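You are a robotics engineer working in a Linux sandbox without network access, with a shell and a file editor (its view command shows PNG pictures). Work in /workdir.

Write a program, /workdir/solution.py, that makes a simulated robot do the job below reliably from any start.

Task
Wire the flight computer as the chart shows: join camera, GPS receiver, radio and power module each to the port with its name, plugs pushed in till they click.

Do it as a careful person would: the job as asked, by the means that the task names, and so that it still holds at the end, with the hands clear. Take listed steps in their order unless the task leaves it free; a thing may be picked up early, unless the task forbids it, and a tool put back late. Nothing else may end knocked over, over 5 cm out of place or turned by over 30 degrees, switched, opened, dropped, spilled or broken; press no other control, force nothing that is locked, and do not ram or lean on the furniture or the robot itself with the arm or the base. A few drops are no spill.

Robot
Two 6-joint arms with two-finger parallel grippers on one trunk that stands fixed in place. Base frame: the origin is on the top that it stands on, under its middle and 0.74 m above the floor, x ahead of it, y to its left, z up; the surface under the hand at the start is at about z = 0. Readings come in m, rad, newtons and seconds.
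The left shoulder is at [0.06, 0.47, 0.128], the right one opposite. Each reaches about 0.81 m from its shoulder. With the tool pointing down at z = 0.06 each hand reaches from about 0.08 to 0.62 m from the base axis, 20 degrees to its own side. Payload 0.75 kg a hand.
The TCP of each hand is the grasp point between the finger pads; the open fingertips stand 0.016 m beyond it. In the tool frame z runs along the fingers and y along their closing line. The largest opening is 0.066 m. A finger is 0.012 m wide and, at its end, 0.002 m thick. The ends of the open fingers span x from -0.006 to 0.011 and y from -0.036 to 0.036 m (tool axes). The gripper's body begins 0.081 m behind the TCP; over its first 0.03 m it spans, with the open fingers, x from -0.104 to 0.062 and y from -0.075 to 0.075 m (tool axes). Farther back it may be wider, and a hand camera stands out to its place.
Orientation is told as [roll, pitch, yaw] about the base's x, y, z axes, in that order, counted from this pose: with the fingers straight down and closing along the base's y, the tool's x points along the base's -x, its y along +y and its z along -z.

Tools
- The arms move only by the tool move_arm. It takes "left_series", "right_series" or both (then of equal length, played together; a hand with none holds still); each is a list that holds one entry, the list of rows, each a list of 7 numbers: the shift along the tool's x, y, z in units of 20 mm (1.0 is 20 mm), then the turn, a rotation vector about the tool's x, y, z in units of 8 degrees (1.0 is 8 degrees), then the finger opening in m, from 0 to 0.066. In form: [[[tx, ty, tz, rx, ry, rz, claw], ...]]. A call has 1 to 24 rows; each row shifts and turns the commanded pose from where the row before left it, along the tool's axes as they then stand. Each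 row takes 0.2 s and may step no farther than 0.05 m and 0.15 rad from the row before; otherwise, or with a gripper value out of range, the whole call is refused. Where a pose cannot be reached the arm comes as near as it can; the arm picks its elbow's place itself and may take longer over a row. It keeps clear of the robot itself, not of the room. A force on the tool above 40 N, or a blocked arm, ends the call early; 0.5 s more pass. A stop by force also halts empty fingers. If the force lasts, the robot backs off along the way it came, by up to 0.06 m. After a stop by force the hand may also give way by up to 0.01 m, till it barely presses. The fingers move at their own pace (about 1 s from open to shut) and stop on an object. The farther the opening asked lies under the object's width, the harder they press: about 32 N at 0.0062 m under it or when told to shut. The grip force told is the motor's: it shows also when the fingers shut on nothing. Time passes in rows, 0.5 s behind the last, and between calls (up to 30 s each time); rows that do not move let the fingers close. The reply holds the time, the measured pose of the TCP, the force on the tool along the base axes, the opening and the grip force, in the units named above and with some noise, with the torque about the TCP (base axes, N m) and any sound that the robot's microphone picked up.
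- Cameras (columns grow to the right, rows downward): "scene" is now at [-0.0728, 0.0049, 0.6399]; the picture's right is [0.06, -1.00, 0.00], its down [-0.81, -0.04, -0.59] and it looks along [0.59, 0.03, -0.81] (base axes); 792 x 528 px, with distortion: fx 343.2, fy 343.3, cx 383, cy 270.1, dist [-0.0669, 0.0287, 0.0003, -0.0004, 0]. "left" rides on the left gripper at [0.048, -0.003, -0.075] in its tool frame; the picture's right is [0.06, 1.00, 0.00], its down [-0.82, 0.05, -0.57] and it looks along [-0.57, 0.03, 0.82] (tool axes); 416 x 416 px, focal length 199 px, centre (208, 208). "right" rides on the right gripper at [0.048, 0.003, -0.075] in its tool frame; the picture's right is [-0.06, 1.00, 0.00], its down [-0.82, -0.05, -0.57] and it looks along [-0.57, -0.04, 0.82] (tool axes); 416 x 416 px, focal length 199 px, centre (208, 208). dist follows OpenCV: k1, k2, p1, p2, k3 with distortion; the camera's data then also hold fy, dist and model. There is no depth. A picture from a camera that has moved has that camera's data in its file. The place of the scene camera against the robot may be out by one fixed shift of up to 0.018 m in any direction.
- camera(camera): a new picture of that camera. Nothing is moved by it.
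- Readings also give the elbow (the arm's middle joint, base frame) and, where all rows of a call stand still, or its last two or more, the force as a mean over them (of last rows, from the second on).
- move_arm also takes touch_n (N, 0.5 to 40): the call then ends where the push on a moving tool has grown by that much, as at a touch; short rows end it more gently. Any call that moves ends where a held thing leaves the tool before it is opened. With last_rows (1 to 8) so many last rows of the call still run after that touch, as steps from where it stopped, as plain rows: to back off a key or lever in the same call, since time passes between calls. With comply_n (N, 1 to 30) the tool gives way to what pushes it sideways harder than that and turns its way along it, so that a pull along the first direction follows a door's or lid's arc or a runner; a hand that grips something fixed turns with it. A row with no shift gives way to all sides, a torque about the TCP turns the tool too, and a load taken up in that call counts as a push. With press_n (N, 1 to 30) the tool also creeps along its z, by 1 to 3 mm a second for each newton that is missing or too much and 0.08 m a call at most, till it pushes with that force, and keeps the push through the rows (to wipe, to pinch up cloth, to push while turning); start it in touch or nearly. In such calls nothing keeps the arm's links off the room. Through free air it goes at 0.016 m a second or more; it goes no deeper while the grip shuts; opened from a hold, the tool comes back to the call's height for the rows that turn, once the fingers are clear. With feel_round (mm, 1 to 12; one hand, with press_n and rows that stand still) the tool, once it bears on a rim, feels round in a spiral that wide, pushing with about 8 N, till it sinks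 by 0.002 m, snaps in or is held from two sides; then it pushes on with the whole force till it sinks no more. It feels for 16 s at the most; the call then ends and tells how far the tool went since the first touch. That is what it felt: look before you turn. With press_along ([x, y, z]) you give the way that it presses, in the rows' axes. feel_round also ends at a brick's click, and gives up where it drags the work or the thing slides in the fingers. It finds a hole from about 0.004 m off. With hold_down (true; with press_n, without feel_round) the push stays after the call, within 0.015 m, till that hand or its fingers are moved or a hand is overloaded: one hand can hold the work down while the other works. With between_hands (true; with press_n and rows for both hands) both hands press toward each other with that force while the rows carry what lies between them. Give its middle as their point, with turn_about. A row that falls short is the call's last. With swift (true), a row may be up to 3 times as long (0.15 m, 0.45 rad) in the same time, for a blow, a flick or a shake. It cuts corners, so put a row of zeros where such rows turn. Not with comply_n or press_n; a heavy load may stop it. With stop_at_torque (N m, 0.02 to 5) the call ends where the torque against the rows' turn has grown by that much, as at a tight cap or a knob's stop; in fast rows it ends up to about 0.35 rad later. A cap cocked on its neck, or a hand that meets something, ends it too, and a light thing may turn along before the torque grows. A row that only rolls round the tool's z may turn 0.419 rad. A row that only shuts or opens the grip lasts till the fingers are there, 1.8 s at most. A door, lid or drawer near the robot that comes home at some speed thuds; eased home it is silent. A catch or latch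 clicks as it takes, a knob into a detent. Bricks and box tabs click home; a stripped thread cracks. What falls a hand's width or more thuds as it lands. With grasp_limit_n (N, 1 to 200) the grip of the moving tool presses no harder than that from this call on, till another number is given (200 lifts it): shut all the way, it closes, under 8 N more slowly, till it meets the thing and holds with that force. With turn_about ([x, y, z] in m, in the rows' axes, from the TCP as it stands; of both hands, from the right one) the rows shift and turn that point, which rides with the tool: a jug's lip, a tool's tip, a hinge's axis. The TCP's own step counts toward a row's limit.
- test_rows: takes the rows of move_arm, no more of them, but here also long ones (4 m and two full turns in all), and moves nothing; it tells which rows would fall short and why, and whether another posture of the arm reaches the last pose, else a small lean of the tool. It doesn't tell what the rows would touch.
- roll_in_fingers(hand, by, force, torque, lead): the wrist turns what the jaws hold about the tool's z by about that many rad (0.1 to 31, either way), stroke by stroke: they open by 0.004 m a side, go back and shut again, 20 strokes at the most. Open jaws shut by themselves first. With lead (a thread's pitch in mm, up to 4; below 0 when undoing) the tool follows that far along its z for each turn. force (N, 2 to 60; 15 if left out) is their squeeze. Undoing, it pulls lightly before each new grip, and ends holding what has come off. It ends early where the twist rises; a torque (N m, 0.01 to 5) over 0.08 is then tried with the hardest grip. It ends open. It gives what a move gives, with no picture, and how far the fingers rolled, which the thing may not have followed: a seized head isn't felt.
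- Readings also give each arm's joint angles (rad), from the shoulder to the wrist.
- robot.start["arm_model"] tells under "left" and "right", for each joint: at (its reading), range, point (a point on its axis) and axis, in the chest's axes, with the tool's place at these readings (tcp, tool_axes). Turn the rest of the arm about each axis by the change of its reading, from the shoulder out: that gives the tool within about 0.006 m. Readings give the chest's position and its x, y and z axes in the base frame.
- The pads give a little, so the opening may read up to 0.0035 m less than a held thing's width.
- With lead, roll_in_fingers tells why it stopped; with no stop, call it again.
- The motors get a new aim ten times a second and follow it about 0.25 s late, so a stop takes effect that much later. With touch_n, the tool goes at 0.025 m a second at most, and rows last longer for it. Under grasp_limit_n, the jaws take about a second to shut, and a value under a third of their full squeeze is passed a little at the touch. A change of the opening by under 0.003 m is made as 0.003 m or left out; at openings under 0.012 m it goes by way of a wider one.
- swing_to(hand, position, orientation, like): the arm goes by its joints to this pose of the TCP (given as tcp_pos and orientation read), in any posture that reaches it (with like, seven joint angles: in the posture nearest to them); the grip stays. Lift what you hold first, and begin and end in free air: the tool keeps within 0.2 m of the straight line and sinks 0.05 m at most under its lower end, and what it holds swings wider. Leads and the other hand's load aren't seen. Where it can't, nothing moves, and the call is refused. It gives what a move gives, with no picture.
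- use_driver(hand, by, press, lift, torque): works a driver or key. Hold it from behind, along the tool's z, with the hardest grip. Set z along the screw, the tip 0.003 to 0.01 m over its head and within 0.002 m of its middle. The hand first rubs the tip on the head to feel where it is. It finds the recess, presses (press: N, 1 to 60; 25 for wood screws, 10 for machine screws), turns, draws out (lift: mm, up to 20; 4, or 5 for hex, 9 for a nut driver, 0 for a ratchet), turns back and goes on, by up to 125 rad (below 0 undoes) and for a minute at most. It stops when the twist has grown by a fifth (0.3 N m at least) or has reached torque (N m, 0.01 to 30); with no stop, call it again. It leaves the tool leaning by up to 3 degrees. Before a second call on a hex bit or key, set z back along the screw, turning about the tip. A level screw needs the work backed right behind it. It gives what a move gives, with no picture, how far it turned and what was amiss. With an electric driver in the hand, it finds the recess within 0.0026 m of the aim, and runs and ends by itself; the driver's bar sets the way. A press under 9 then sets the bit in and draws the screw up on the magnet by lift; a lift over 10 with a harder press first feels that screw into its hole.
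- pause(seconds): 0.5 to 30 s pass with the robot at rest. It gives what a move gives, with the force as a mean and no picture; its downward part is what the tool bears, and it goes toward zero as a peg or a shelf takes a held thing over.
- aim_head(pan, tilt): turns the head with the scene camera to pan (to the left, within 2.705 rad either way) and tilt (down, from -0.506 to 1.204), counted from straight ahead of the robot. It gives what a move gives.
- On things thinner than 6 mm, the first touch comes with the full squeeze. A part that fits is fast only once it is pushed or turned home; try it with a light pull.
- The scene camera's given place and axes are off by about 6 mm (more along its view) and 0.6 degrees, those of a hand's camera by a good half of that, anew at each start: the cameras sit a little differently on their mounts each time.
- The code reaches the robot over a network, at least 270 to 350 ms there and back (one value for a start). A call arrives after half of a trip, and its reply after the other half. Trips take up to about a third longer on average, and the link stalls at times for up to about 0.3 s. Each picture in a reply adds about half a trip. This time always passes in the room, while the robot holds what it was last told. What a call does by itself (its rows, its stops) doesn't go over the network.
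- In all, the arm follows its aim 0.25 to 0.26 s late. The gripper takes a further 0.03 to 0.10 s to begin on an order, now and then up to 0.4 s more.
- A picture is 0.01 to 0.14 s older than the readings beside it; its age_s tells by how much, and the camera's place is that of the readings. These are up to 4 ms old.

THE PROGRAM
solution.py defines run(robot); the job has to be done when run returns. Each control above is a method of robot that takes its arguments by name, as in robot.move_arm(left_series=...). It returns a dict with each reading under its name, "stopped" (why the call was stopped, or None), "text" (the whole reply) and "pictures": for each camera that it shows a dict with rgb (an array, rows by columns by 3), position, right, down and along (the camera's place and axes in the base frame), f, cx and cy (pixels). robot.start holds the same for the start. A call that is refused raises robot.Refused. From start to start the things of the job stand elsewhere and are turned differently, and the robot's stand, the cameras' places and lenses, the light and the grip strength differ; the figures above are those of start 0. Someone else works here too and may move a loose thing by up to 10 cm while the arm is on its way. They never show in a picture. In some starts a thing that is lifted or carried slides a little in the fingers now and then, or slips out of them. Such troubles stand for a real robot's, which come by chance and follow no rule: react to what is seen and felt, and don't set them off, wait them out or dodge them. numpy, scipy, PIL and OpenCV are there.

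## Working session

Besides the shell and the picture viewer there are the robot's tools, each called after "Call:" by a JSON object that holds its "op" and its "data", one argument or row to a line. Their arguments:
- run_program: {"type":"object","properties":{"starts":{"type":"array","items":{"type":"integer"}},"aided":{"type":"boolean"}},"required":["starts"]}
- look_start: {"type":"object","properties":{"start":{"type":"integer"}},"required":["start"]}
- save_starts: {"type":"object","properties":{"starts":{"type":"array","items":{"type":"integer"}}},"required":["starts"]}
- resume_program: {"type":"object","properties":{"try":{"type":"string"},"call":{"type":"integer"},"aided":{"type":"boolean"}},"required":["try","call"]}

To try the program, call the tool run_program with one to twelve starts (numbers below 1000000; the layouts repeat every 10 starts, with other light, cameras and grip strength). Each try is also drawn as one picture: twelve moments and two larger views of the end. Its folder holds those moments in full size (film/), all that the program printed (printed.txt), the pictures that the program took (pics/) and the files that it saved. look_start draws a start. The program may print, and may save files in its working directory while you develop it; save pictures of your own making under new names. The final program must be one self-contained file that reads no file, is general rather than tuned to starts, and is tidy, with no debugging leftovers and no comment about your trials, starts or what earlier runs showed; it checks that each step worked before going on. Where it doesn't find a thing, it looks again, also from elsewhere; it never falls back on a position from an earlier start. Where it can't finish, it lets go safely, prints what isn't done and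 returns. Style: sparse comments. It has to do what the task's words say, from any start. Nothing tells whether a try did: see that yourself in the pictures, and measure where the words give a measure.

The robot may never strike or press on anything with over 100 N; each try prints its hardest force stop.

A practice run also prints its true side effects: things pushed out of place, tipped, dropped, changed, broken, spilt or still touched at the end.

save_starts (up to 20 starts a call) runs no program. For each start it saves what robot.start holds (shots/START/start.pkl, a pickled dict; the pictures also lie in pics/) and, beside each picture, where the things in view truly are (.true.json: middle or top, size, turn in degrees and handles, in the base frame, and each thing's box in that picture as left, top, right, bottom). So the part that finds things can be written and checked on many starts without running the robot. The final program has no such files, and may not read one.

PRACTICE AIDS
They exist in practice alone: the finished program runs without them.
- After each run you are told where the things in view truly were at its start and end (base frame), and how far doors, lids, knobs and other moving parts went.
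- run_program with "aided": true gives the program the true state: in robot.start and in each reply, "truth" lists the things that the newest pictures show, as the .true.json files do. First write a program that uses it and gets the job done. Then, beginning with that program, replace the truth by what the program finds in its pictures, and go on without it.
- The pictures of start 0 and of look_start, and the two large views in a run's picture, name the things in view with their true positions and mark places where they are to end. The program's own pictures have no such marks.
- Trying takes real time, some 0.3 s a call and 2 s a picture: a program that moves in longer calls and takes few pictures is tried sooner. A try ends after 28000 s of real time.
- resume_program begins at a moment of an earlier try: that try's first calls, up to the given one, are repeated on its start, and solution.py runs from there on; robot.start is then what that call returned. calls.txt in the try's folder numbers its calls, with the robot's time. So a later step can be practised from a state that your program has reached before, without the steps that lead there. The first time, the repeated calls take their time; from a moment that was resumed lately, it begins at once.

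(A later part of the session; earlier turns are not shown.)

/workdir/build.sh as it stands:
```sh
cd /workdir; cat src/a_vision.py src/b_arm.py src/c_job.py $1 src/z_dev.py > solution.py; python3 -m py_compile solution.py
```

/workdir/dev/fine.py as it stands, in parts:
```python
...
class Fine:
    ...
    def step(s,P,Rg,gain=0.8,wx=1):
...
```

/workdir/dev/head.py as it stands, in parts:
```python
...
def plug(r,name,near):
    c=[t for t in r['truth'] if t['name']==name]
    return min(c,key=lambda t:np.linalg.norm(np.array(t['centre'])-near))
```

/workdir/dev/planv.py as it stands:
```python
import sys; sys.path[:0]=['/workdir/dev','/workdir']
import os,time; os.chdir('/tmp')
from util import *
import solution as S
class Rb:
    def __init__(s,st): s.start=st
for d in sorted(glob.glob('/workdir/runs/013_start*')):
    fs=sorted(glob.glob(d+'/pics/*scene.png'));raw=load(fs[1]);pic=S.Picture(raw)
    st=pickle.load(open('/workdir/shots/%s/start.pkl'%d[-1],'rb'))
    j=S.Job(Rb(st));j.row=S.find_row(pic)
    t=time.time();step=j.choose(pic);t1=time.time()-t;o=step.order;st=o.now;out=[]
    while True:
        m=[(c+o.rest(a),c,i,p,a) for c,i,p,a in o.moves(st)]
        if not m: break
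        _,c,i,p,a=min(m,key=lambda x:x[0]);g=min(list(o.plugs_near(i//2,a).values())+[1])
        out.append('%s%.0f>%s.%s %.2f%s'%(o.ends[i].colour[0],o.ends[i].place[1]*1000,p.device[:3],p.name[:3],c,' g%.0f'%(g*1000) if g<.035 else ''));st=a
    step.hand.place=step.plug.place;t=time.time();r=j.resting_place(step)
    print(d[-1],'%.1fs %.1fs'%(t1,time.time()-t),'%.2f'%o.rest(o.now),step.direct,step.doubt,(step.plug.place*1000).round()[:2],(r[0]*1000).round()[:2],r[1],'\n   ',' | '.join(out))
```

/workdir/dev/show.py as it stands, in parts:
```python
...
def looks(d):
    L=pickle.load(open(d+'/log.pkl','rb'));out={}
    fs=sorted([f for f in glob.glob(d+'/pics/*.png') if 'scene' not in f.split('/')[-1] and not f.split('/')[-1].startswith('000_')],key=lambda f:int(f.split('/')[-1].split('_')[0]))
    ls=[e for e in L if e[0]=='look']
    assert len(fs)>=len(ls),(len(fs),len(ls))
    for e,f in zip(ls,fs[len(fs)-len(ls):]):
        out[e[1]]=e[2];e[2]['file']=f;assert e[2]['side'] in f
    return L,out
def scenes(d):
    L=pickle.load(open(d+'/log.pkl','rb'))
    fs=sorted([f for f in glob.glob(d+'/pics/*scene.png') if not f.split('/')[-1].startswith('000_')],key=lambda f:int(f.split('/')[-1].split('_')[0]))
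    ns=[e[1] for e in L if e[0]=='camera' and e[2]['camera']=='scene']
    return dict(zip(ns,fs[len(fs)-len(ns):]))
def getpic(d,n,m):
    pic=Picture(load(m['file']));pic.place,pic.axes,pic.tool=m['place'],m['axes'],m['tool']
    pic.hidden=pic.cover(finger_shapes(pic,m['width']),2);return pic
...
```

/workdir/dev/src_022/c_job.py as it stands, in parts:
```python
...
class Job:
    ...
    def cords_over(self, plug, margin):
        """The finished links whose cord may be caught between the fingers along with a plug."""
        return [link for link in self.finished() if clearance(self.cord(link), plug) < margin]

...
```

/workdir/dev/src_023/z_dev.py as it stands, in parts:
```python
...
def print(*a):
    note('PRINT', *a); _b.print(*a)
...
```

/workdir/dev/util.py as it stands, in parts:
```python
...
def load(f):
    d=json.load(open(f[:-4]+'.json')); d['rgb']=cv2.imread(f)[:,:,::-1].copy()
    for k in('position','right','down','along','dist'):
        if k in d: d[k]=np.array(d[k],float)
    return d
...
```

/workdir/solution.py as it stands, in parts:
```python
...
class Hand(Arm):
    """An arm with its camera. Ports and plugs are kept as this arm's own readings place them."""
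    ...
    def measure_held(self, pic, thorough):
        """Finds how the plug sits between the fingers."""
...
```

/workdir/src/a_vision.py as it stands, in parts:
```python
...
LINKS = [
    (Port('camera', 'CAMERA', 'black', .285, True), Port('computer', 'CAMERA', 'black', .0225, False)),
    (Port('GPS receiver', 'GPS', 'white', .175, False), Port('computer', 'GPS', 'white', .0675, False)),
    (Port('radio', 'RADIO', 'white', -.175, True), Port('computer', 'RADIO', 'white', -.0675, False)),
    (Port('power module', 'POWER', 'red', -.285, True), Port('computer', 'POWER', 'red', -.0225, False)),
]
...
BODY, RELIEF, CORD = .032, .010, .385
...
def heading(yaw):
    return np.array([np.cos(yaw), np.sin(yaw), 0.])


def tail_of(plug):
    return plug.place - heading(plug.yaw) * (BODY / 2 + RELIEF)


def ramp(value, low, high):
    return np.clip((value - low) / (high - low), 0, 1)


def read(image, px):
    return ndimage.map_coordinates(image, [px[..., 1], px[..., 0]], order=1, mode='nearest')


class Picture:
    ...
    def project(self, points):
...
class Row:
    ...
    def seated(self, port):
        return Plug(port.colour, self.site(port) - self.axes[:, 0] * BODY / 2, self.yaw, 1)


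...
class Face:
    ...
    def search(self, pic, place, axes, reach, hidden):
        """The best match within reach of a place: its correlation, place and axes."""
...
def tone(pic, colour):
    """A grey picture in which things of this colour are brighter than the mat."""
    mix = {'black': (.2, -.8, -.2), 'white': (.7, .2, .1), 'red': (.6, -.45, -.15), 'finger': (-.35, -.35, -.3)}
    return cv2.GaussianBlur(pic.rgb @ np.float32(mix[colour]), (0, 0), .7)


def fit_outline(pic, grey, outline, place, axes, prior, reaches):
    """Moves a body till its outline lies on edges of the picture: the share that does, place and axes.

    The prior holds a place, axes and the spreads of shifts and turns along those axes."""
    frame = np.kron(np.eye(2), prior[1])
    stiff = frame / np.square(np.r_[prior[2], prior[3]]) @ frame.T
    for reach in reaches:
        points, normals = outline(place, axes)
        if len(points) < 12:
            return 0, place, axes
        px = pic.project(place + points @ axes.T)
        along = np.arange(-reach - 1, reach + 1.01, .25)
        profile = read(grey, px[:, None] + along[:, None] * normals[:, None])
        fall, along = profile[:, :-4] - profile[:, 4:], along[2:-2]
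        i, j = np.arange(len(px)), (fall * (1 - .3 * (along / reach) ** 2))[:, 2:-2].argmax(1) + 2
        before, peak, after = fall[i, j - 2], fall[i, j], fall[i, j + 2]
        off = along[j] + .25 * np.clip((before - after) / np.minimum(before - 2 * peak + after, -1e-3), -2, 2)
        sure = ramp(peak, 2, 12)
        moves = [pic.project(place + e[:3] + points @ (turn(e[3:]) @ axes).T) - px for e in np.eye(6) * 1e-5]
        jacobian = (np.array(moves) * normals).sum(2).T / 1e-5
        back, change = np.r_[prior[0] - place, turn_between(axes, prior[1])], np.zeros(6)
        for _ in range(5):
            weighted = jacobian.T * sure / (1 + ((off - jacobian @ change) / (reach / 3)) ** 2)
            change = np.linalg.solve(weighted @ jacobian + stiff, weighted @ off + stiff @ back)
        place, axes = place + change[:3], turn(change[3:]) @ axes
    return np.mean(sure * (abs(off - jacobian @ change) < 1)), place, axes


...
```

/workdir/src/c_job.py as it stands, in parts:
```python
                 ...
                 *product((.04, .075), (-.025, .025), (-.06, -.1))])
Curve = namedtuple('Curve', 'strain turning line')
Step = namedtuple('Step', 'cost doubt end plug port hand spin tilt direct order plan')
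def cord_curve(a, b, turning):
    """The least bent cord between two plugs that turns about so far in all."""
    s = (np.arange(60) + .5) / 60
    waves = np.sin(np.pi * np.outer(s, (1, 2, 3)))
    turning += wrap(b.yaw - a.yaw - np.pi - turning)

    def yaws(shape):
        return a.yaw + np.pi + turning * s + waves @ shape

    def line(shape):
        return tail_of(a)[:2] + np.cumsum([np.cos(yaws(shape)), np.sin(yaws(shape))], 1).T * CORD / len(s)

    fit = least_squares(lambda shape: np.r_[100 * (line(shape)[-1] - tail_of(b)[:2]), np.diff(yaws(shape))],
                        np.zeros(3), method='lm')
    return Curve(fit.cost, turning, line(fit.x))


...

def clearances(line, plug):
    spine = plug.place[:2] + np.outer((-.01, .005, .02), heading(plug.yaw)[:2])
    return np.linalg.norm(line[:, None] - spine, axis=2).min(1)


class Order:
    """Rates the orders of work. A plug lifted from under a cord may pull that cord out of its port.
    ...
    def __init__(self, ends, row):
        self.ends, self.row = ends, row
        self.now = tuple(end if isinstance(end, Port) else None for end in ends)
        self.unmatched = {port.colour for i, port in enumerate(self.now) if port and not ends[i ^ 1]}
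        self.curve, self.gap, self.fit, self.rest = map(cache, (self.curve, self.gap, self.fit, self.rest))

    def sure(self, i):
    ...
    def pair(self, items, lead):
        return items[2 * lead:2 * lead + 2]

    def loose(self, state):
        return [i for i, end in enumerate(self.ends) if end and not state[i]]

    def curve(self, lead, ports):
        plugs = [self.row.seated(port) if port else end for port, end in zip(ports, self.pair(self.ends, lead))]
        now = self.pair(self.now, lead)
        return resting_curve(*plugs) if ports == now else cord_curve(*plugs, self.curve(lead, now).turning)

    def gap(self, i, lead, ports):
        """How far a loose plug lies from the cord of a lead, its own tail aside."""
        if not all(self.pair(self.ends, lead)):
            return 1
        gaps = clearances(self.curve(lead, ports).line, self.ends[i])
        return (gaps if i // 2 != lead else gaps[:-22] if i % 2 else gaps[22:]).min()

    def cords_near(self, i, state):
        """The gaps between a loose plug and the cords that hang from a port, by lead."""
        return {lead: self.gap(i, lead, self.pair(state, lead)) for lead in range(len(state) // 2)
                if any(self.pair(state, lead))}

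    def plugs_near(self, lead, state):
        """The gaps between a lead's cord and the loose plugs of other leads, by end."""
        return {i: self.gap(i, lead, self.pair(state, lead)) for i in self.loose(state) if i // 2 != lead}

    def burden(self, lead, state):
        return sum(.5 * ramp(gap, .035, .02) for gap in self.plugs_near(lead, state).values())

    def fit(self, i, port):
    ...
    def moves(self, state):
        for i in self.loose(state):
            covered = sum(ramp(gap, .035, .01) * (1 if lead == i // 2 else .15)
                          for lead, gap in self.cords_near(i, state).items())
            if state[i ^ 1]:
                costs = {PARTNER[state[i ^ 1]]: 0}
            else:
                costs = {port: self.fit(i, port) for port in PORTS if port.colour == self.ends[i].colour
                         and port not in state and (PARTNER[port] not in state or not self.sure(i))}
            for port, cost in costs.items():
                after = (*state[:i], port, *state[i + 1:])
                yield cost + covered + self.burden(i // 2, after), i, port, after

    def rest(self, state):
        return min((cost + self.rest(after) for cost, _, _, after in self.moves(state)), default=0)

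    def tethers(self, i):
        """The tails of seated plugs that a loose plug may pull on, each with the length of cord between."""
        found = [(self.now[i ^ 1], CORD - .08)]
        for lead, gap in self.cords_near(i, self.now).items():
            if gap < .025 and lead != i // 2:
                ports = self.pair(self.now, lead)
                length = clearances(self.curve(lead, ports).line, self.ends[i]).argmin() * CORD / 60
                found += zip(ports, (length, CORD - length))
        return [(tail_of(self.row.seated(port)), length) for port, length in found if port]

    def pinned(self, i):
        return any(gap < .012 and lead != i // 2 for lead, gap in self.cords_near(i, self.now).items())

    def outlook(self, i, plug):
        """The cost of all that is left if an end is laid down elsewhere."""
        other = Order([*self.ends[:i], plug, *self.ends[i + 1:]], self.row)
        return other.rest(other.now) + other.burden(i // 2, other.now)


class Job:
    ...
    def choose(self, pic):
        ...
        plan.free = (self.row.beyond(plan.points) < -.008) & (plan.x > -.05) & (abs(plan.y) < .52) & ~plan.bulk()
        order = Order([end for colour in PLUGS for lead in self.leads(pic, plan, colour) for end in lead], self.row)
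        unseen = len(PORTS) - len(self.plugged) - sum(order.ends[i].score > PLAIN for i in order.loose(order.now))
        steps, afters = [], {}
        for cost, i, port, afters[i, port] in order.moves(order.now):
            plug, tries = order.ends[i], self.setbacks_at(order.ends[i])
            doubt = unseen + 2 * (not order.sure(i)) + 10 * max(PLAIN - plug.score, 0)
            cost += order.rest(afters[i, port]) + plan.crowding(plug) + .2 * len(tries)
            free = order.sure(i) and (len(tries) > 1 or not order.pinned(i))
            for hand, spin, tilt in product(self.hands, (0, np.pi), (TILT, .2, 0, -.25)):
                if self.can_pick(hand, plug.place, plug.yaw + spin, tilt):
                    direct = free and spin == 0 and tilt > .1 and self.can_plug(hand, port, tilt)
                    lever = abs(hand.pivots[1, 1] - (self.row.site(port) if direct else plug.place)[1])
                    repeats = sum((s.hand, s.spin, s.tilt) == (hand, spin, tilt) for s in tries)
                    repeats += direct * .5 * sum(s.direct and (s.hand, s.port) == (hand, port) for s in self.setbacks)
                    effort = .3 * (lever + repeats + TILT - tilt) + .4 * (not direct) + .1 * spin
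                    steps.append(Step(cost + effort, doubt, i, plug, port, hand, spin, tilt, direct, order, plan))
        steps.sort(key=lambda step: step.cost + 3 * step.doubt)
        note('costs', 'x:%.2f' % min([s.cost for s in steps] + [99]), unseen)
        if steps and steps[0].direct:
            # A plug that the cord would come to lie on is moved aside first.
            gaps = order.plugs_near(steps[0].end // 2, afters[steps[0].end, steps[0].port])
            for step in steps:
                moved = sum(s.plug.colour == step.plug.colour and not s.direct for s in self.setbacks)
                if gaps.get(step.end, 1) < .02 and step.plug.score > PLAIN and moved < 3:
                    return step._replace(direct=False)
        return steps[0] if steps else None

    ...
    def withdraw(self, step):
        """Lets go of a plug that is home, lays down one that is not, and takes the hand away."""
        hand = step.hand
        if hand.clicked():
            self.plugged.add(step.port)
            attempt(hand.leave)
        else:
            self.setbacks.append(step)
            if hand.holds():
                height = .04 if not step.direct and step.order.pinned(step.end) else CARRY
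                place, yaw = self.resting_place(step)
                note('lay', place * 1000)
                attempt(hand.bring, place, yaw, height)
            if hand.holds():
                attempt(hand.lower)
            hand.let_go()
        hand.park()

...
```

View /workdir/v/a.png

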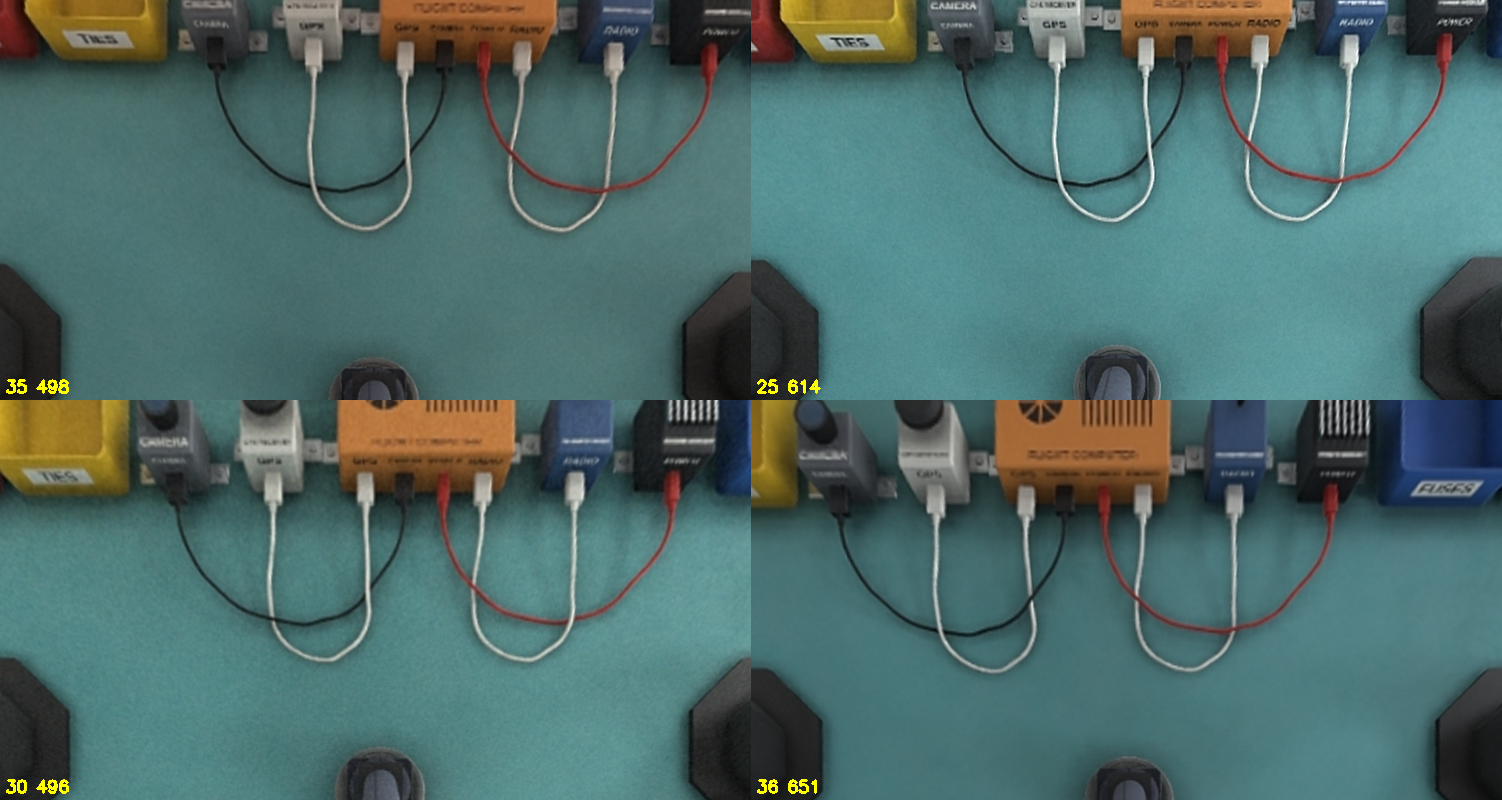

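```bash
cd /workdir && awk '$1>=118 && $1<=131' runs/024_start35/trace.txt | cut -c1-120; awk '$1>=120 && $1<=131' runs/023_start25/trace.txt | grep push| cut -c1-120; python3 - <<'E'
import glob,re,numpy as np
D={}
for d in sorted(glob.glob('runs/02[34]_start*')):
    L=open(d+'/trace.txt').read().split('\n')
    for i,l in enumerate(L):
        if ' connect ' in l: m=re.search(r"connect (\w+) .*\('(\w+).*', '(\w+)'\) (\w+)",l);col,dev,nm,side=m.groups()
        if 'snap' in l:
            w=L[i+1].replace('[',' ').replace(']',' ').split()
            D.setdefault((col,side),[]).append(float(w[3]))
for k,v in D.items(): print(k,np.round(np.percentile(v,[0,10,50,90,100]),1))
E
awk '$1>=445 && $1<=478' runs/024_start36/trace.txt | grep -v feel | cut -c1-120;  awk '$1>=520 && $1<=559' runs/024_start36/trace.txt | grep -v feel | cut -c1-120
```

```text
118 held 0.985 1 [0.2 -0.0 -0.3] [0.2 0.2 0.1]
118 sight 0.927 [-0.2 0.6 -0.2] [-0.0 -0.2 -0.1] 1 0.927
118 at [-2.7 -0.6 -0.3]
125 held 0.985 1 [-0.3 -0.1 -0.8] [0.2 2.9 -0.0]
125 sight 0.929 [0.4 -0.5 -0.3] [0.2 0.1 -0.0] 1 0.929
125 at [2.3 -0.5 -0.4]
125 push 5 [2.3 -0.5 -0.4] [-8.7 -4.2 1.2] w17.0
126 push 8 [3.8 -0.5 -0.2] [-8.9 -0.3 2.0] w17.0
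127 TEXT ['heard: snap']
127 push 11 [9.2 -0.8 -0.2] [-11.7 2.4 3.0] w17.0
126 push 5 [1.9 -0.4 -0.2] [-2.8 2.9 -3.1] w16.9
127 push 8 [4.3 -0.5 0.0] [-6.7 2.5 0.1] w17.0
128 push 11 [5.4 -0.2 0.1] [-12.1 -1.5 0.1] w16.9
129 push 14 [9.9 -1.5 0.6] [-15.7 -4.8 -4.7] w16.9
('white', 'right') [7.2 7.5 8.6 9.2 9.9]
('white', 'left') [6.8 7.8 8.6 9.2 9.9]
('red', 'right') [ 7.9  8.1  9.1  9.8 10.2]
('black', 'right') [8.4 8.5 9.  9.3 9.9]
('black', 'left') [ 6.9  8.   9.   9.7 10. ]
('red', 'left') [8.2 8.2 9.2 9.6 9.7]
447 touch [0.3 0.7 -3.8] [-3.4 3.4 12.7] w33.5
453 lifted [-0.1 0.1 2.4] [-1.8 4.4 -0.5] w32.8
454 grip 0.02 [-8.6 0.0 18.4]
458 held 0.84 7 [3.5 -0.1 -1.5] [0.3 -1.6 -0.1]
458 sight 0.97 [-4.5 -2.8 0.6] [-0.2 -0.0 -0.3] 1 0.97
458 at [-35.3 1.9 4.3]
458 front -11.5 18.5
463 held 0.68 52 [1.2 0.1 -0.6] [0.2 -2.9 -0.1]
463 sight 0.924 [-2.0 1.8 -2.3] [0.5 0.6 -0.1] 2 0.195
463 at [-7.4 -2.6 -3.6]
467 held 0.704 52 [-0.1 0.0 0.1] [0.3 -0.1 -0.1]
467 sight 0.928 [1.0 0.7 -0.7] [0.2 -0.4 -0.1] 1 0.928
467 at [-12.7 -1.2 -5.6]
477 held 0.499 52 [0.2 0.0 -0.1] [0.2 -0.3 -0.1]
477 PRINT the black plug cannot be made out in the fingers
477 lay [300.0 80.0 7.0]
520 grip 0.0198 [-8.0 -0.0 18.0]
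524 held 0.897 7 [0.8 0.0 -2.3] [0.0 0.0 0.1]
524 sight 0.968 [1.2 -2.9 3.4] [-0.5 -0.2 0.2] 1 0.968
524 at [-43.3 2.8 3.4]
524 front -9.73 20.1
528 held 0.728 52 [1.1 0.1 -0.5] [-0.0 -3.3 0.0]
528 sight 0.936 [-2.2 1.6 -2.7] [0.1 0.7 -0.1] 2 0.237
528 at [-7.4 -1.1 -3.1]
531 held 0.769 1 [-0.6 0.1 0.3] [-0.0 1.9 0.1]
531 sight 0.937 [1.0 1.2 -0.8] [0.4 -0.5 -0.0] 1 0.937
531 at [-13.6 -1.4 -5.3]
543 held 0.616 52 [0.9 0.1 -0.2] [-0.0 -3.5 0.0]
543 sight 0.879 [-0.7 -0.1 -0.4] [-0.2 0.1 0.2] 1 0.879
543 at [1.7 0.0 -5.3]
543 trim [1.2 -0.0 -1.8] [-3.3 3.6 -0.9] w19.8
550 held 0.704 52 [-1.2 0.0 0.3] [0.0 4.8 0.1]
550 sight 0.928 [1.1 1.3 -0.8] [-0.0 0.1 -0.2] 1 0.928
550 at [-6.3 -1.7 0.4]
558 held 0.454 52 [1.1 0.1 1.1] [0.0 -9.5 -0.1]
558 PRINT the black plug cannot be made out in the fingers
558 lay [300.0 155.0 7.0]
```

```bash
cd /workdir && python3 - <<'E'
import glob,re,numpy as np,pickle
R=[]
for d in sorted(glob.glob('runs/02[34]_start*')):
    L=pickle.load(open(d+'/log.pkl','rb'))
    for i,e in enumerate(L):
        if e[0]=='note' and e[2][0]=='connect': c=e[2]
        if e[0]=='move_arm' and 'heard: snap' in e[3]['text']:
            s=c[5];nx=[x for x in L[i+1:] if x[0]=='move_arm'][:2]
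            f=lambda r:(r[s+'_tcp_pos'][0]*1000,r[s+'_wrist_force'][0])
            a,b,g=f(e[3]),f(nx[0][3]),f(nx[1][3])
            R.append((d[-2:],c[4],s,round(b[0]-a[0],1),round(g[0]-b[0],1),a[1],b[1],g[1]))
A=np.array([r[3:] for r in R]);print(np.percentile(A,[0,5,50,95,100],axis=0))
for r in R:
    if r[3]<-1.3 or (r[0] in('35','25') and "computer', 'GPS" in r[1]): print(r)
E
```

```text
[[ -0.4   -15.6   -26.7    -7.7    -5.   ]
 [ -0.2    -1.1   -19.005  -5.605  -3.705]
 [  0.      0.    -12.     -1.45   -1.1  ]
 [  0.4     1.905  -7.9     2.905   0.905]
 [  0.7     3.6    -1.8     5.7     3.   ]]
('25', "('computer', 'GPS')", 'right', 0.0, 0.4, -15.7, 0.0, 0.5)
('35', "('computer', 'GPS')", 'right', 0.0, 1.6, -11.7, -5.2, -4.6)
```

```bash
cd /workdir && cat > dev/creep.py <<'E'
import sys; sys.path[:0]=['/workdir/dev','/workdir/src']
from show import *
import re
for d in sorted(sum([glob.glob('/workdir/runs/'+r) for r in sys.argv[1].split(',')],[])):
    L=pickle.load(open(d+'/log.pkl','rb'));Sc=scenes(d);row=[e[2] for e in L if e[0]=='note' and e[2][0]=='row'][0]
    pans={e[1]+1:e[2]['pan'] for e in L if e[0]=='aim_head'};ks=[k for k in Sc if pans[k]==0]
    pics={k:Picture(load(Sc[k])) for k in ks};out=[]
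    for e in L:
        if e[0]=='note' and e[2][0]=='connect': port=[p for l in LINKS for p in l if str(p[:2])==e[2][4]][0]
        if e[0]=='move_arm' and 'heard: snap' in e[3]['text']:
            later=[k for k in ks if k>e[1]];site=(row[1]-row[2])/1000+(0,port.offset,.036)
            def prof(k,dx):
                u,v=np.meshgrid(np.linspace(-.046,-.02,27),np.linspace(-.009,.009,13));P=site+np.dstack([u+dx,v,0*u])
                return read(cv2.GaussianBlur(tone(pics[k],port.colour),(0,0),.3),pics[k].project(P)).ravel()
            ref=prof(later[0],0);dx=np.arange(-30,31)*1e-4
            sh=[dx[np.argmax([np.corrcoef(ref,prof(k,x))[0,1] for x in dx])]*1000 for k in later[1:]]
            if sh and (abs(sh[-1])>float(sys.argv[2])): out.append('%s.%s %s'%(port.device[:4],port.name[:3],np.round(sh,1)))
    print(d[-11:],' | '.join(out))
E
python3 dev/creep.py '024_start3*,023_start25' 0.6
```

```text
023_start25 comp.GPS [ 0.3  0.1 -1.6 -1.6 -1.5 -1.5 -1.5] | comp.CAM [-0.8 -0.9 -1.1 -1.7] | powe.POW [0.2 0.6]
024_start30 powe.POW [0.1 0.  0.9 1. ] | comp.CAM [-0.7 -1.3]
024_start31 comp.CAM [-0.7 -0.8 -0.9 -1.1 -0.9 -0.8 -1.  -1.5] | comp.GPS [-0.4 -0.7 -0.7 -0.6 -0.7 -0.7 -0.7]
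024_start32 comp.GPS [-1.3 -0.9 -1.7 -1.6 -1.7 -1.6 -1.7] | powe.POW [0.5 1. ] | comp.POW [-1.3]
024_start33 comp.CAM [-0.1 -1.1 -0.6 -1.1 -0.6 -0.8 -0.8 -1.1]
024_start34 comp.RAD [0.9 0.7 0.7 0.7 0.7 0.7 0.6 0.7] | powe.POW [1.1 1.1 1.1 1.1 1.2 1.2] | comp.CAM [-0.3 -0.4 -1.7 -1.7]
024_start35 comp.GPS [-0.3 -0.2 -0.2 -0.3 -3.  -3. ] | came.CAM [-0.2 -0.1 -0.2 -0.7 -0.9] | powe.POW [0.4 1.3 1.3 1.3]
024_start36 comp.GPS [ 0.   1.  -1.1 -1.2]
024_start37 powe.POW [0.7 0.8 0.7 0.7]
024_start38 comp.CAM [-0.5 -0.3 -0.5 -1.8] | comp.POW [-0.4 -0.6]
024_start39 comp.CAM [-0.5 -0.5 -2.9 -3.  -3.  -3.  -3.  -3. ] | comp.GPS [0.4 0.3 0.8 0.9 0.9 0.8 0.9]
```

```bash
cd /workdir && awk '$1>=377 && $1<=402' runs/024_start35/trace.txt | cut -c1-130; python3 dev/show.py runs/024_start35 4 380,386,403,410 0,0,416,416,0.9 x
```

```text
377 loose black [0.89]
377 loose white [1.08]
377 loose red []
377 costs x:0.40 0
377 connect black [342.0 -60.5 7.0] -30 ('computer', 'CAMERA') right 0 0.35 True
379 locate right ('computer', 'CAMERA') 0.83 0.972 [-4.0 14.1 -2.6] [2.1 1.6 3.1]
381 spot 0.937 [-4.0 11.0 0.0] 0 0.327 [0.2 1.6 -1.0] [-0.2 -0.1 2.0]
387 spot 0.926 [2.0 -1.0 0.0] 0 0.37 [0.5 -1.0 -2.7] [-0.1 -1.4 0.9]
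392 feel 3.43 0
393 feel 3.53 3.2
394 feel 3.63 7
395 feel 3.73 7.7
395 touch [-0.6 0.7 1.3] [-2.5 -1.1 10.9] w31.6
397 lifted [-0.3 -1.0 1.5] [-2.7 -4.2 -1.6] w32.6
398 grip 0.0201 [-6.0 0.0 16.4]
402 held 0.919 7 [2.7 -0.0 -3.3] [0.4 2.3 -0.4]
402 sight 0.966 [0.6 -1.9 1.4] [0.3 -0.0 0.0] 1 0.966
402 at [-40.8 1.7 0.6]
402 front -9.39 22.4
```

View /workdir/v/a.png

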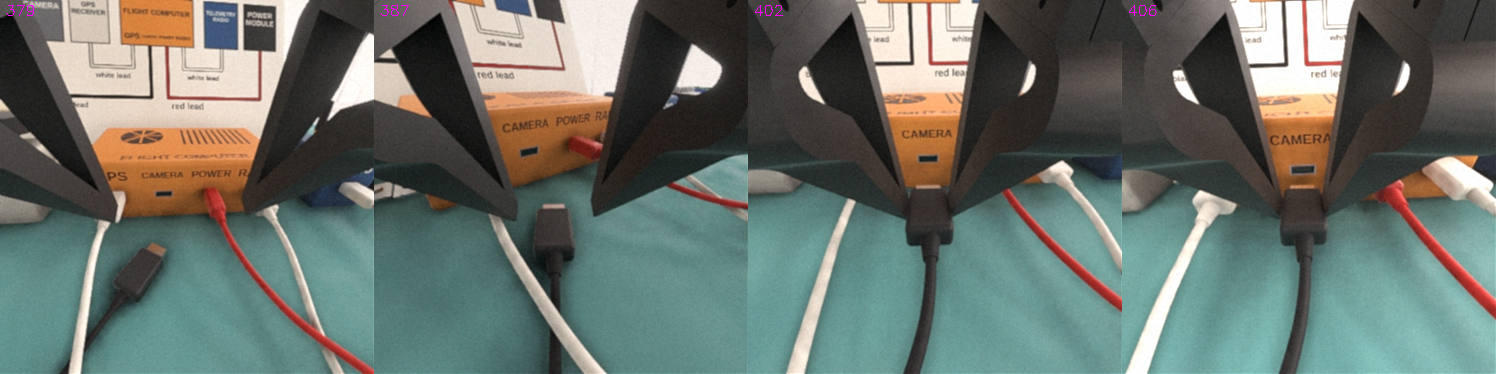

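```bash
cd /workdir && python3 dev/show.py runs/024_start36 4 458,467,477,558 148,130,120,150,3 && cp v/a.png v/b.png && python3 dev/show.py runs/024_start36 4 458,467,477,558 148,130,120,150,3 x && python3 -c "
import cv2,numpy as np
cv2.imwrite('/workdir/v/a.png',np.vstack([cv2.imread('/workdir/v/b.png'),cv2.imread('/workdir/v/a.png')]))"; grep -h ' held ' runs/02[34]*/trace.txt | awk '{print $3}' | sort -n | awk '{a[NR]=$1}END{print a[1],a[5],a[10],a[int(NR*.05)],a[int(NR*.5)],NR}'
```

```text
0.454 0.516 0.61 0.733 0.989 967
```

View /workdir/v/a.png

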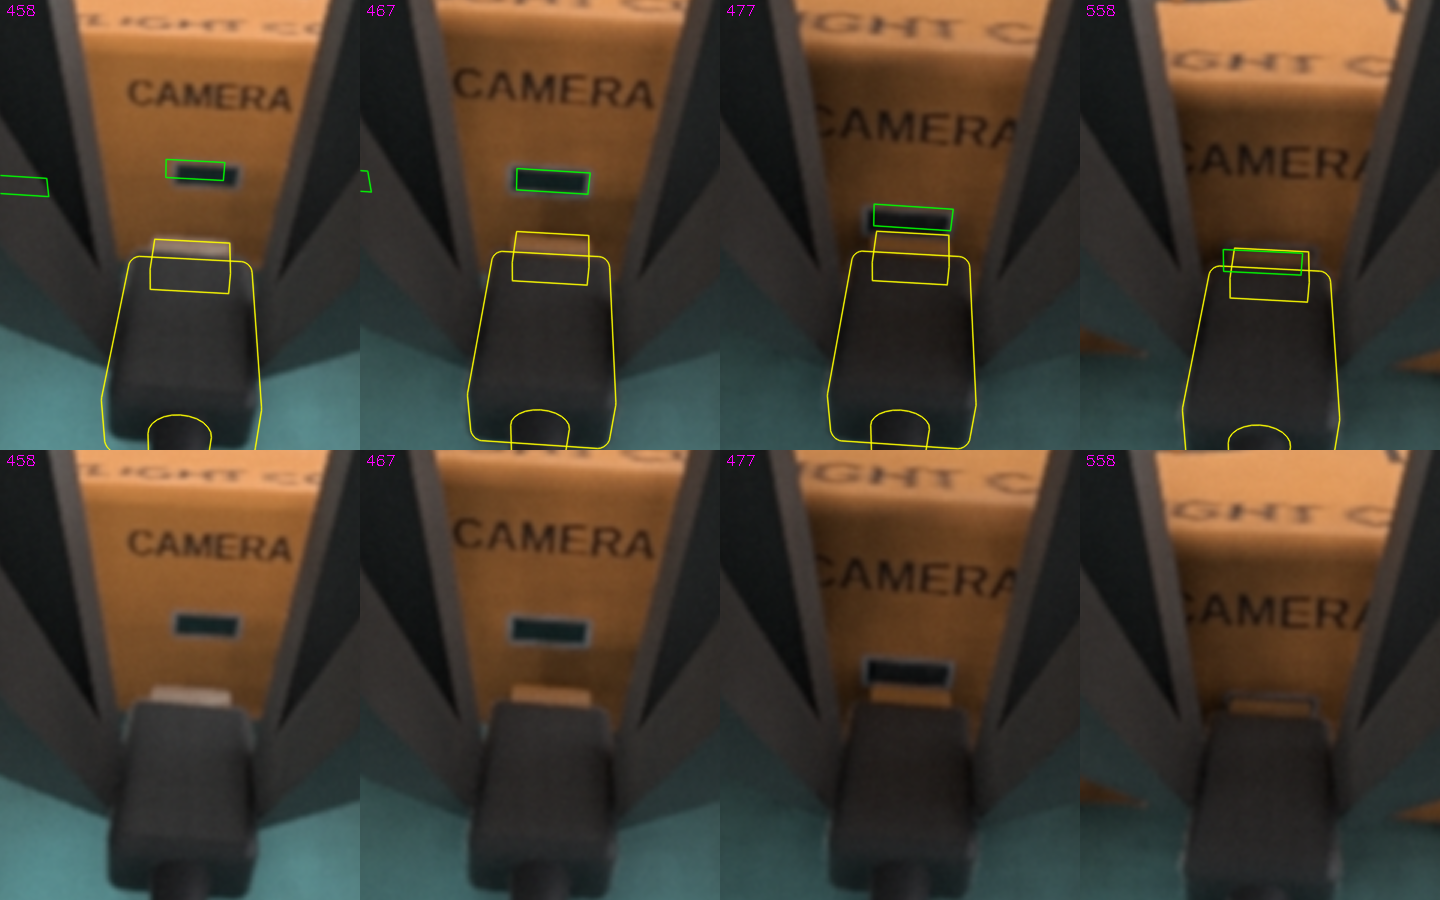

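```bash
cd /workdir && python3 - <<'E'
def edit(p,pairs):
    s=open(p).read()
    for a,b in pairs:
        assert s.count(a)==1,(s.count(a),a)
        s=s.replace(a,b)
    open(p,'w').write(s)
edit('src/a_vision.py',[("sure = ramp(peak, 2, 12)","sure = ramp(peak, 1.5, np.clip(.6 * np.median(peak), 4, 12))")])
edit('src/c_job.py',[
("""        self.curve, self.gap, self.fit, self.rest = map(cache, (self.curve, self.gap, self.fit, self.rest))
""","""        self.curve, self.room, self.fit, self.rest = map(cache, (self.curve, self.room, self.fit, self.rest))
"""),
('''    def gap(self, i, lead, ports):
        """How far a loose plug lies from the cord of a lead, its own tail aside."""
        if not all(self.pair(self.ends, lead)):
            return 1
        gaps = clearances(self.curve(lead, ports).line, self.ends[i])
        return (gaps if i // 2 != lead else gaps[:-22] if i % 2 else gaps[22:]).min()

    def cords_near(self, i, state):
        """The gaps between a loose plug and the cords that hang from a port, by lead."""
        return {lead: self.gap(i, lead, self.pair(state, lead)) for lead in range(len(state) // 2)
                if any(self.pair(state, lead))}

    def plugs_near(self, lead, state):
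        """The gaps between a lead's cord and the loose plugs of other leads, by end."""
        return {i: self.gap(i, lead, self.pair(state, lead)) for i in self.loose(state) if i // 2 != lead}

    def burden(self, lead, state):
        return sum(.5 * ramp(gap, .035, .02) for gap in self.plugs_near(lead, state).values())
''','''    def hanging(self, state):
        return [lead for lead in range(len(state) // 2) if any(self.pair(state, lead))]

    def gaps(self, i, lead, ports):
        """How far a loose plug lies from each point of a lead's cord, its own tail aside."""
        if not all(self.pair(self.ends, lead)):
            return np.ones(len(ALONG))
        spine = self.ends[i].place[:2] + np.outer((-.01, .005, .02), heading(self.ends[i].yaw)[:2])
        gaps = np.linalg.norm(self.curve(lead, ports).line[:, None] - spine, axis=2).min(1)
        return gaps + (i // 2 == lead) * (abs(ALONG - i % 2) < .37)

    def room(self, i, lead, ports):
        """The least gap. Near a port it counts for less, as the cord hangs where the fingers are thicker."""
        raised = sum(.014 * ramp(abs(ALONG - k), .33, .13) for k in (0, 1) if ports[k])
        return (self.gaps(i, lead, ports) - raised).min()

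    def plugs_near(self, lead, state):
        return {i: self.room(i, lead, self.pair(state, lead)) for i in self.loose(state) if i // 2 != lead}

    def burden(self, lead, state):
        return sum(.5 * ramp(room, .035, .02) for room in self.plugs_near(lead, state).values())
'''),
("""            covered = sum(ramp(gap, .035, .01) * (1 if lead == i // 2 else .15)
                          for lead, gap in self.cords_near(i, state).items())
""","""            covered = sum(ramp(self.room(i, lead, self.pair(state, lead)), .035, .01) * (1 if lead == i // 2 else .15)
                          for lead in self.hanging(state))
"""),
('''        for lead, gap in self.cords_near(i, self.now).items():
            if gap < .025 and lead != i // 2:
                ports = self.pair(self.now, lead)
                length = clearances(self.curve(lead, ports).line, self.ends[i]).argmin() * CORD / 60
                found += zip(ports, (length, CORD - length))
        return [(tail_of(self.row.seated(port)), length) for port, length in found if port]

    def pinned(self, i):
        return any(gap < .012 and lead != i // 2 for lead, gap in self.cords_near(i, self.now).items())
''','''        for ports, share in self.cords_over(i, .02):
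            found += zip(ports, (CORD * share, CORD * (1 - share)))
        return [(tail_of(self.row.seated(port)), length) for port, length in found if port]
'''),
('''    def tethers(self, i):
''','''    def cords_over(self, i, margin=.012):
        """The ports of the other cords that lie over a loose plug, and how far along them it is."""
        near = {self.pair(self.now, lead): self.gaps(i, lead, self.pair(self.now, lead))
                for lead in self.hanging(self.now) if lead != i // 2}
        return [(ports, ALONG[gaps.argmin()]) for ports, gaps in near.items() if gaps.min() < margin]

    def tethers(self, i):
'''),
("not order.pinned(i))","not order.cords_over(i))"),
("step.order.pinned(step.end)","step.order.cords_over(step.end)"),
('''def clearances(line, plug):
    spine = plug.place[:2] + np.outer((-.01, .005, .02), heading(plug.yaw)[:2])
    return np.linalg.norm(line[:, None] - spine, axis=2).min(1)


''',''),
("""    s = (np.arange(60) + .5) / 60
    waves = np.sin(np.pi * np.outer(s, (1, 2, 3)))
""","""    waves = np.sin(np.pi * np.outer(ALONG, (1, 2, 3)))
"""),
("turning * s + waves","turning * ALONG + waves"),
("CORD / len(s)","CORD / len(ALONG)"),
("Curve = namedtuple","ALONG = (np.arange(60) + .5) / 60  # points of a cord, as shares of its length\nCurve = namedtuple"),
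("""            gaps = order.plugs_near(""","""            rooms = order.plugs_near("""),
("if gaps.get(step.end, 1)","if rooms.get(step.end, 1)"),
("# A plug that the cord would come to lie on is moved aside first.","# A plug that the cord would come to lie on or close by is moved aside first."),
])
E
sh build.sh; python3 dev/planv.py; cat > dev/heldv.py <<'E'
import sys; sys.path[:0]=['/workdir/dev','/workdir']
import os; os.chdir('/tmp')
from show import looks,getpic
from util import *
import solution as S
out=[]
S.note=lambda *a: out.append(a)
for d in sorted(sum([glob.glob('/workdir/runs/'+r) for r in sys.argv[1].split(',')],[])):
    L,M=looks(d);old={e[1]:e[2] for e in L if e[0]=='note' and e[2][0]=='held'}
    for n,m in M.items():
        if n in old and old[n][1]<.8:
            h=S.Hand.__new__(S.Hand);h.colour,h.held=m['colour'],m['held'];pic=getpic(d,n,m)
            try: h.measure_held(pic,False)
            except S.Trouble: pass
            o,w=old[n],out[-1];print(d[-2:],n,m['colour'][0],'%.2f>%.2f'%(o[1],w[1]),w[2],(w[3]-o[3]).round(1),(w[4]-o[4]).round(0)[1],end=' | ')
E
python3 dev/heldv.py '024_start3*'
```

```text
0 5.5s 16.8s 0.78 True 0 [ 278. -116.] [ 315. -205.] 0 
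    w-116>rad.RAD 0.27 g32 | w13>com.RAD 0.12 g31 | w75>com.GPS 0.06 | b-51>com.CAM 0.06 | r-292>pow.POW 0.06 | r-162>com.POW 0.02 | w187>GPS.GPS 0.17 g30 | b76>cam.CAM 0.03
1 5.5s 12.0s 0.93 False 0 [128. -62.] [195. -55.] 0 
    w40>com.RAD 0.52 g12 | b99>com.CAM 0.04 | w158>com.GPS 0.12 | b229>cam.CAM 0.00 | w259>GPS.GPS 0.00 | r-182>pow.POW 0.11 | r-62>com.POW 0.14 | w-91>rad.RAD 0.00
2 3.5s 13.4s 0.45 True 0 [270. 264.] [300. 140.] 0 
    w-20>com.RAD 0.03 | b64>com.CAM 0.07 | b190>cam.CAM 0.00 | w264>com.GPS 0.27 | w388>GPS.GPS 0.00 | w-128>rad.RAD 0.00 | r-192>pow.POW 0.08 | r-65>com.POW 0.00
3 5.3s 13.9s 0.37 True 0 [360.  60.] [375.  20.] 0 
    w-64>rad.RAD 0.03 | w60>com.RAD 0.00 g35 | r-246>pow.POW 0.13 | b132>com.CAM 0.09 | w222>com.GPS 0.11 | b264>cam.CAM 0.00 | w340>GPS.GPS 0.00 | r-117>com.POW 0.00
4 5.1s 9.8s 0.84 True 0 [ 192. -228.] [ 255. -235.] 0 
    b4>com.CAM 0.05 | w47>com.GPS 0.05 | b129>cam.CAM 0.50 g-1 | w-119>com.RAD 0.05 | w-228>rad.RAD 0.00 | w181>GPS.GPS 0.15 | r-308>pow.POW 0.03 | r-173>com.POW 0.00
5 5.9s 15.7s 1.65 False 0 [ 318. -207.] [ 375. -385.] 0 
    w25>com.GPS 0.78 g14 | r-342>pow.POW 0.04 | w-122>com.RAD 0.54 g15 | b-74>com.CAM 0.16 | b58>cam.CAM 0.00 | w155>GPS.GPS 0.00 | r-207>com.POW 0.12 | w-257>rad.RAD 0.00
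6 6.0s 15.4s 1.52 True 0 [336. 264.] [315. 395.] 0 
    b264>cam.CAM 0.38 g24 | w267>GPS.GPS 0.10 | b138>com.CAM 0.50 g19 | w142>com.GPS 0.09 | w4>com.RAD 0.04 | r-167>com.POW 0.40 | w-119>rad.RAD 0.00 | r-282>pow.POW 0.00
7 5.5s 16.0s 0.88 True 0 [ 258. -318.] [ 300. -355.] 0 
    b-6>com.CAM 0.07 | w56>com.GPS 0.07 | b123>cam.CAM 0.50 g-1 | w-278>rad.RAD 0.01 | w187>GPS.GPS 0.15 | r-318>pow.POW 0.07 | r-202>com.POW 0.00 | w-147>com.RAD 0.00
8 5.1s 16.0s 0.74 True 0 [ 282. -190.] [ 345. -190.] 0 
    b170>cam.CAM 0.06 | w-190>rad.RAD 0.03 | w-76>com.RAD 0.00 | w217>GPS.GPS 0.03 | b40>com.CAM 0.00 | w87>com.GPS 0.00 | r-276>com.POW 0.63 | r-381>pow.POW 0.00
9 3.9s 9.5s 1.54 False 0 [194. 142.] [300. 140.] 0 
    b88>com.CAM 0.54 g20 | w-23>com.RAD 0.02 | w-153>rad.RAD 0.00 | w142>com.GPS 0.19 | b219>cam.CAM 0.50 g3 | w267>GPS.GPS 0.15 | r-320>pow.POW 0.14 | r-191>com.POW 0.00
30 475 b 0.76>0.86 1 [ 0.  0. -0.] -0.0 | 30 487 b 0.68>0.87 1 [ 0.3  0.1 -0.2] -1.0 | 33 311 b 0.80>0.89 1 [-0.  0.  0.] 0.0 | 35 173 b 0.78>0.87 1 [-0. -0.  0.] 0.0 | 35 188 b 0.70>0.75 1 [-0.2 -0.1  0.7] -1.0 | 35 416 b 0.74>0.84 1 [ 0.2  0.  -0. ] -1.0 | 35 423 b 0.76>0.85 1 [-0.  -0.   0.1] -0.0 | 35 429 b 0.71>0.85 1 [-0.6 -0.   0.2] 2.0 | 36 397 b 0.77>0.87 1 [-0.1 -0.   0. ] 0.0 | 36 407 b 0.68>0.84 1 [-0.  0.  0.] 0.0 | 36 412 b 0.73>0.84 1 [-0.5 -0.1  0.4] 1.0 | 36 421 b 0.68>0.81 1 [-0.3 -0.   0.3] 0.0 | 36 463 b 0.68>0.83 1 [-0.3 -0.1  0.2] 0.0 | 36 467 b 0.70>0.85 1 [-0.1 -0.1  0. ] 0.0 | 36 477 b 0.50>0.79 1 [ 0.4  0.  -0.3] -1.0 | 36 528 b 0.73>0.85 1 [-0.4  0.   0. ] 2.0 | 36 531 b 0.77>0.89 1 [-0.  0.  0.] 0.0 | 36 543 b 0.62>0.83 1 [-0.1  0.  -0.3] 2.0 | 36 550 b 0.70>0.87 1 [ 0.5  0.1 -0.2] -2.0 | 36 558 b 0.45>0.78 1 [-0.3  0.  -0.4] 3.0 | 36 606 b 0.66>0.86 1 [ 0.1 -0.   0.1] -0.0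 | 36 610 b 0.67>0.87 1 [ 0.1 -0.  -0.1] 0.0 | 36 621 b 0.55>0.82 1 [-0.3 -0.1 -0.3] 4.0 | 36 624 b 0.66>0.87 1 [ 0.1 -0.  -0.3] 1.0 | 36 630 b 0.59>0.83 1 [-0.3 -0.   0.3] 1.0 | 36 633 b 0.62>0.86 1 [-0.1 -0.   0.1] 0.0 | 36 642 b 0.52>0.73 52 [ 0.1  0.1 -0. ] -0.0 | 37 466 b 0.79>0.82 1 [ 0.  0. -0.] -0.0 | 37 478 b 0.73>0.78 1 [ 0.8  0.  -0.6] -1.0 | 37 486 b 0.75>0.83 1 [ 0.   0.  -0.1] 0.0 | 37 490 b 0.72>0.81 1 [ 0.1  0.  -0.5] 1.0 | 
```

```bash
cd /workdir && python3 - <<'E'
def edit(p,pairs):
    s=open(p).read()
    for a,b in pairs:
        assert s.count(a)==1,(s.count(a),a)
        s=s.replace(a,b)
    open(p,'w').write(s)
edit('src/c_job.py',[
("""        other = Order([*self.ends[:i], plug, *self.ends[i + 1:]], self.row)
        return other.rest(other.now) + other.burden(i // 2, other.now)
""","""        other, lead = Order([*self.ends[:i], plug, *self.ends[i + 1:]], self.row), i // 2
        ports = self.pair(self.now, lead)
        twisted = bool(self.ends[i ^ 1]) and abs(other.curve(lead, ports).turning - self.curve(lead, ports).turning) > 3
        return other.rest(other.now) + other.burden(lead, other.now) + 1.5 * twisted
"""),
])
E
sh build.sh; python3 dev/planv.py | grep -A1 False
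```

```text
1 3.5s 9.5s 0.93 False 0 [128. -62.] [195. -55.] 0 
    w40>com.RAD 0.52 g12 | b99>com.CAM 0.04 | w158>com.GPS 0.12 | b229>cam.CAM 0.00 | w259>GPS.GPS 0.00 | r-182>pow.POW 0.11 | r-62>com.POW 0.14 | w-91>rad.RAD 0.00
--
5 3.3s 10.6s 1.65 False 0 [ 318. -207.] [210. -85.] 0 
    w25>com.GPS 0.78 g14 | r-342>pow.POW 0.04 | w-122>com.RAD 0.54 g15 | b-74>com.CAM 0.16 | b58>cam.CAM 0.00 | w155>GPS.GPS 0.00 | r-207>com.POW 0.12 | w-257>rad.RAD 0.00
--
9 5.2s 9.5s 1.54 False 0 [194. 142.] [300. 140.] 0 
    b88>com.CAM 0.54 g20 | w-23>com.RAD 0.02 | w-153>rad.RAD 0.00 | w142>com.GPS 0.19 | b219>cam.CAM 0.50 g3 | w267>GPS.GPS 0.15 | r-320>pow.POW 0.14 | r-191>com.POW 0.00
```

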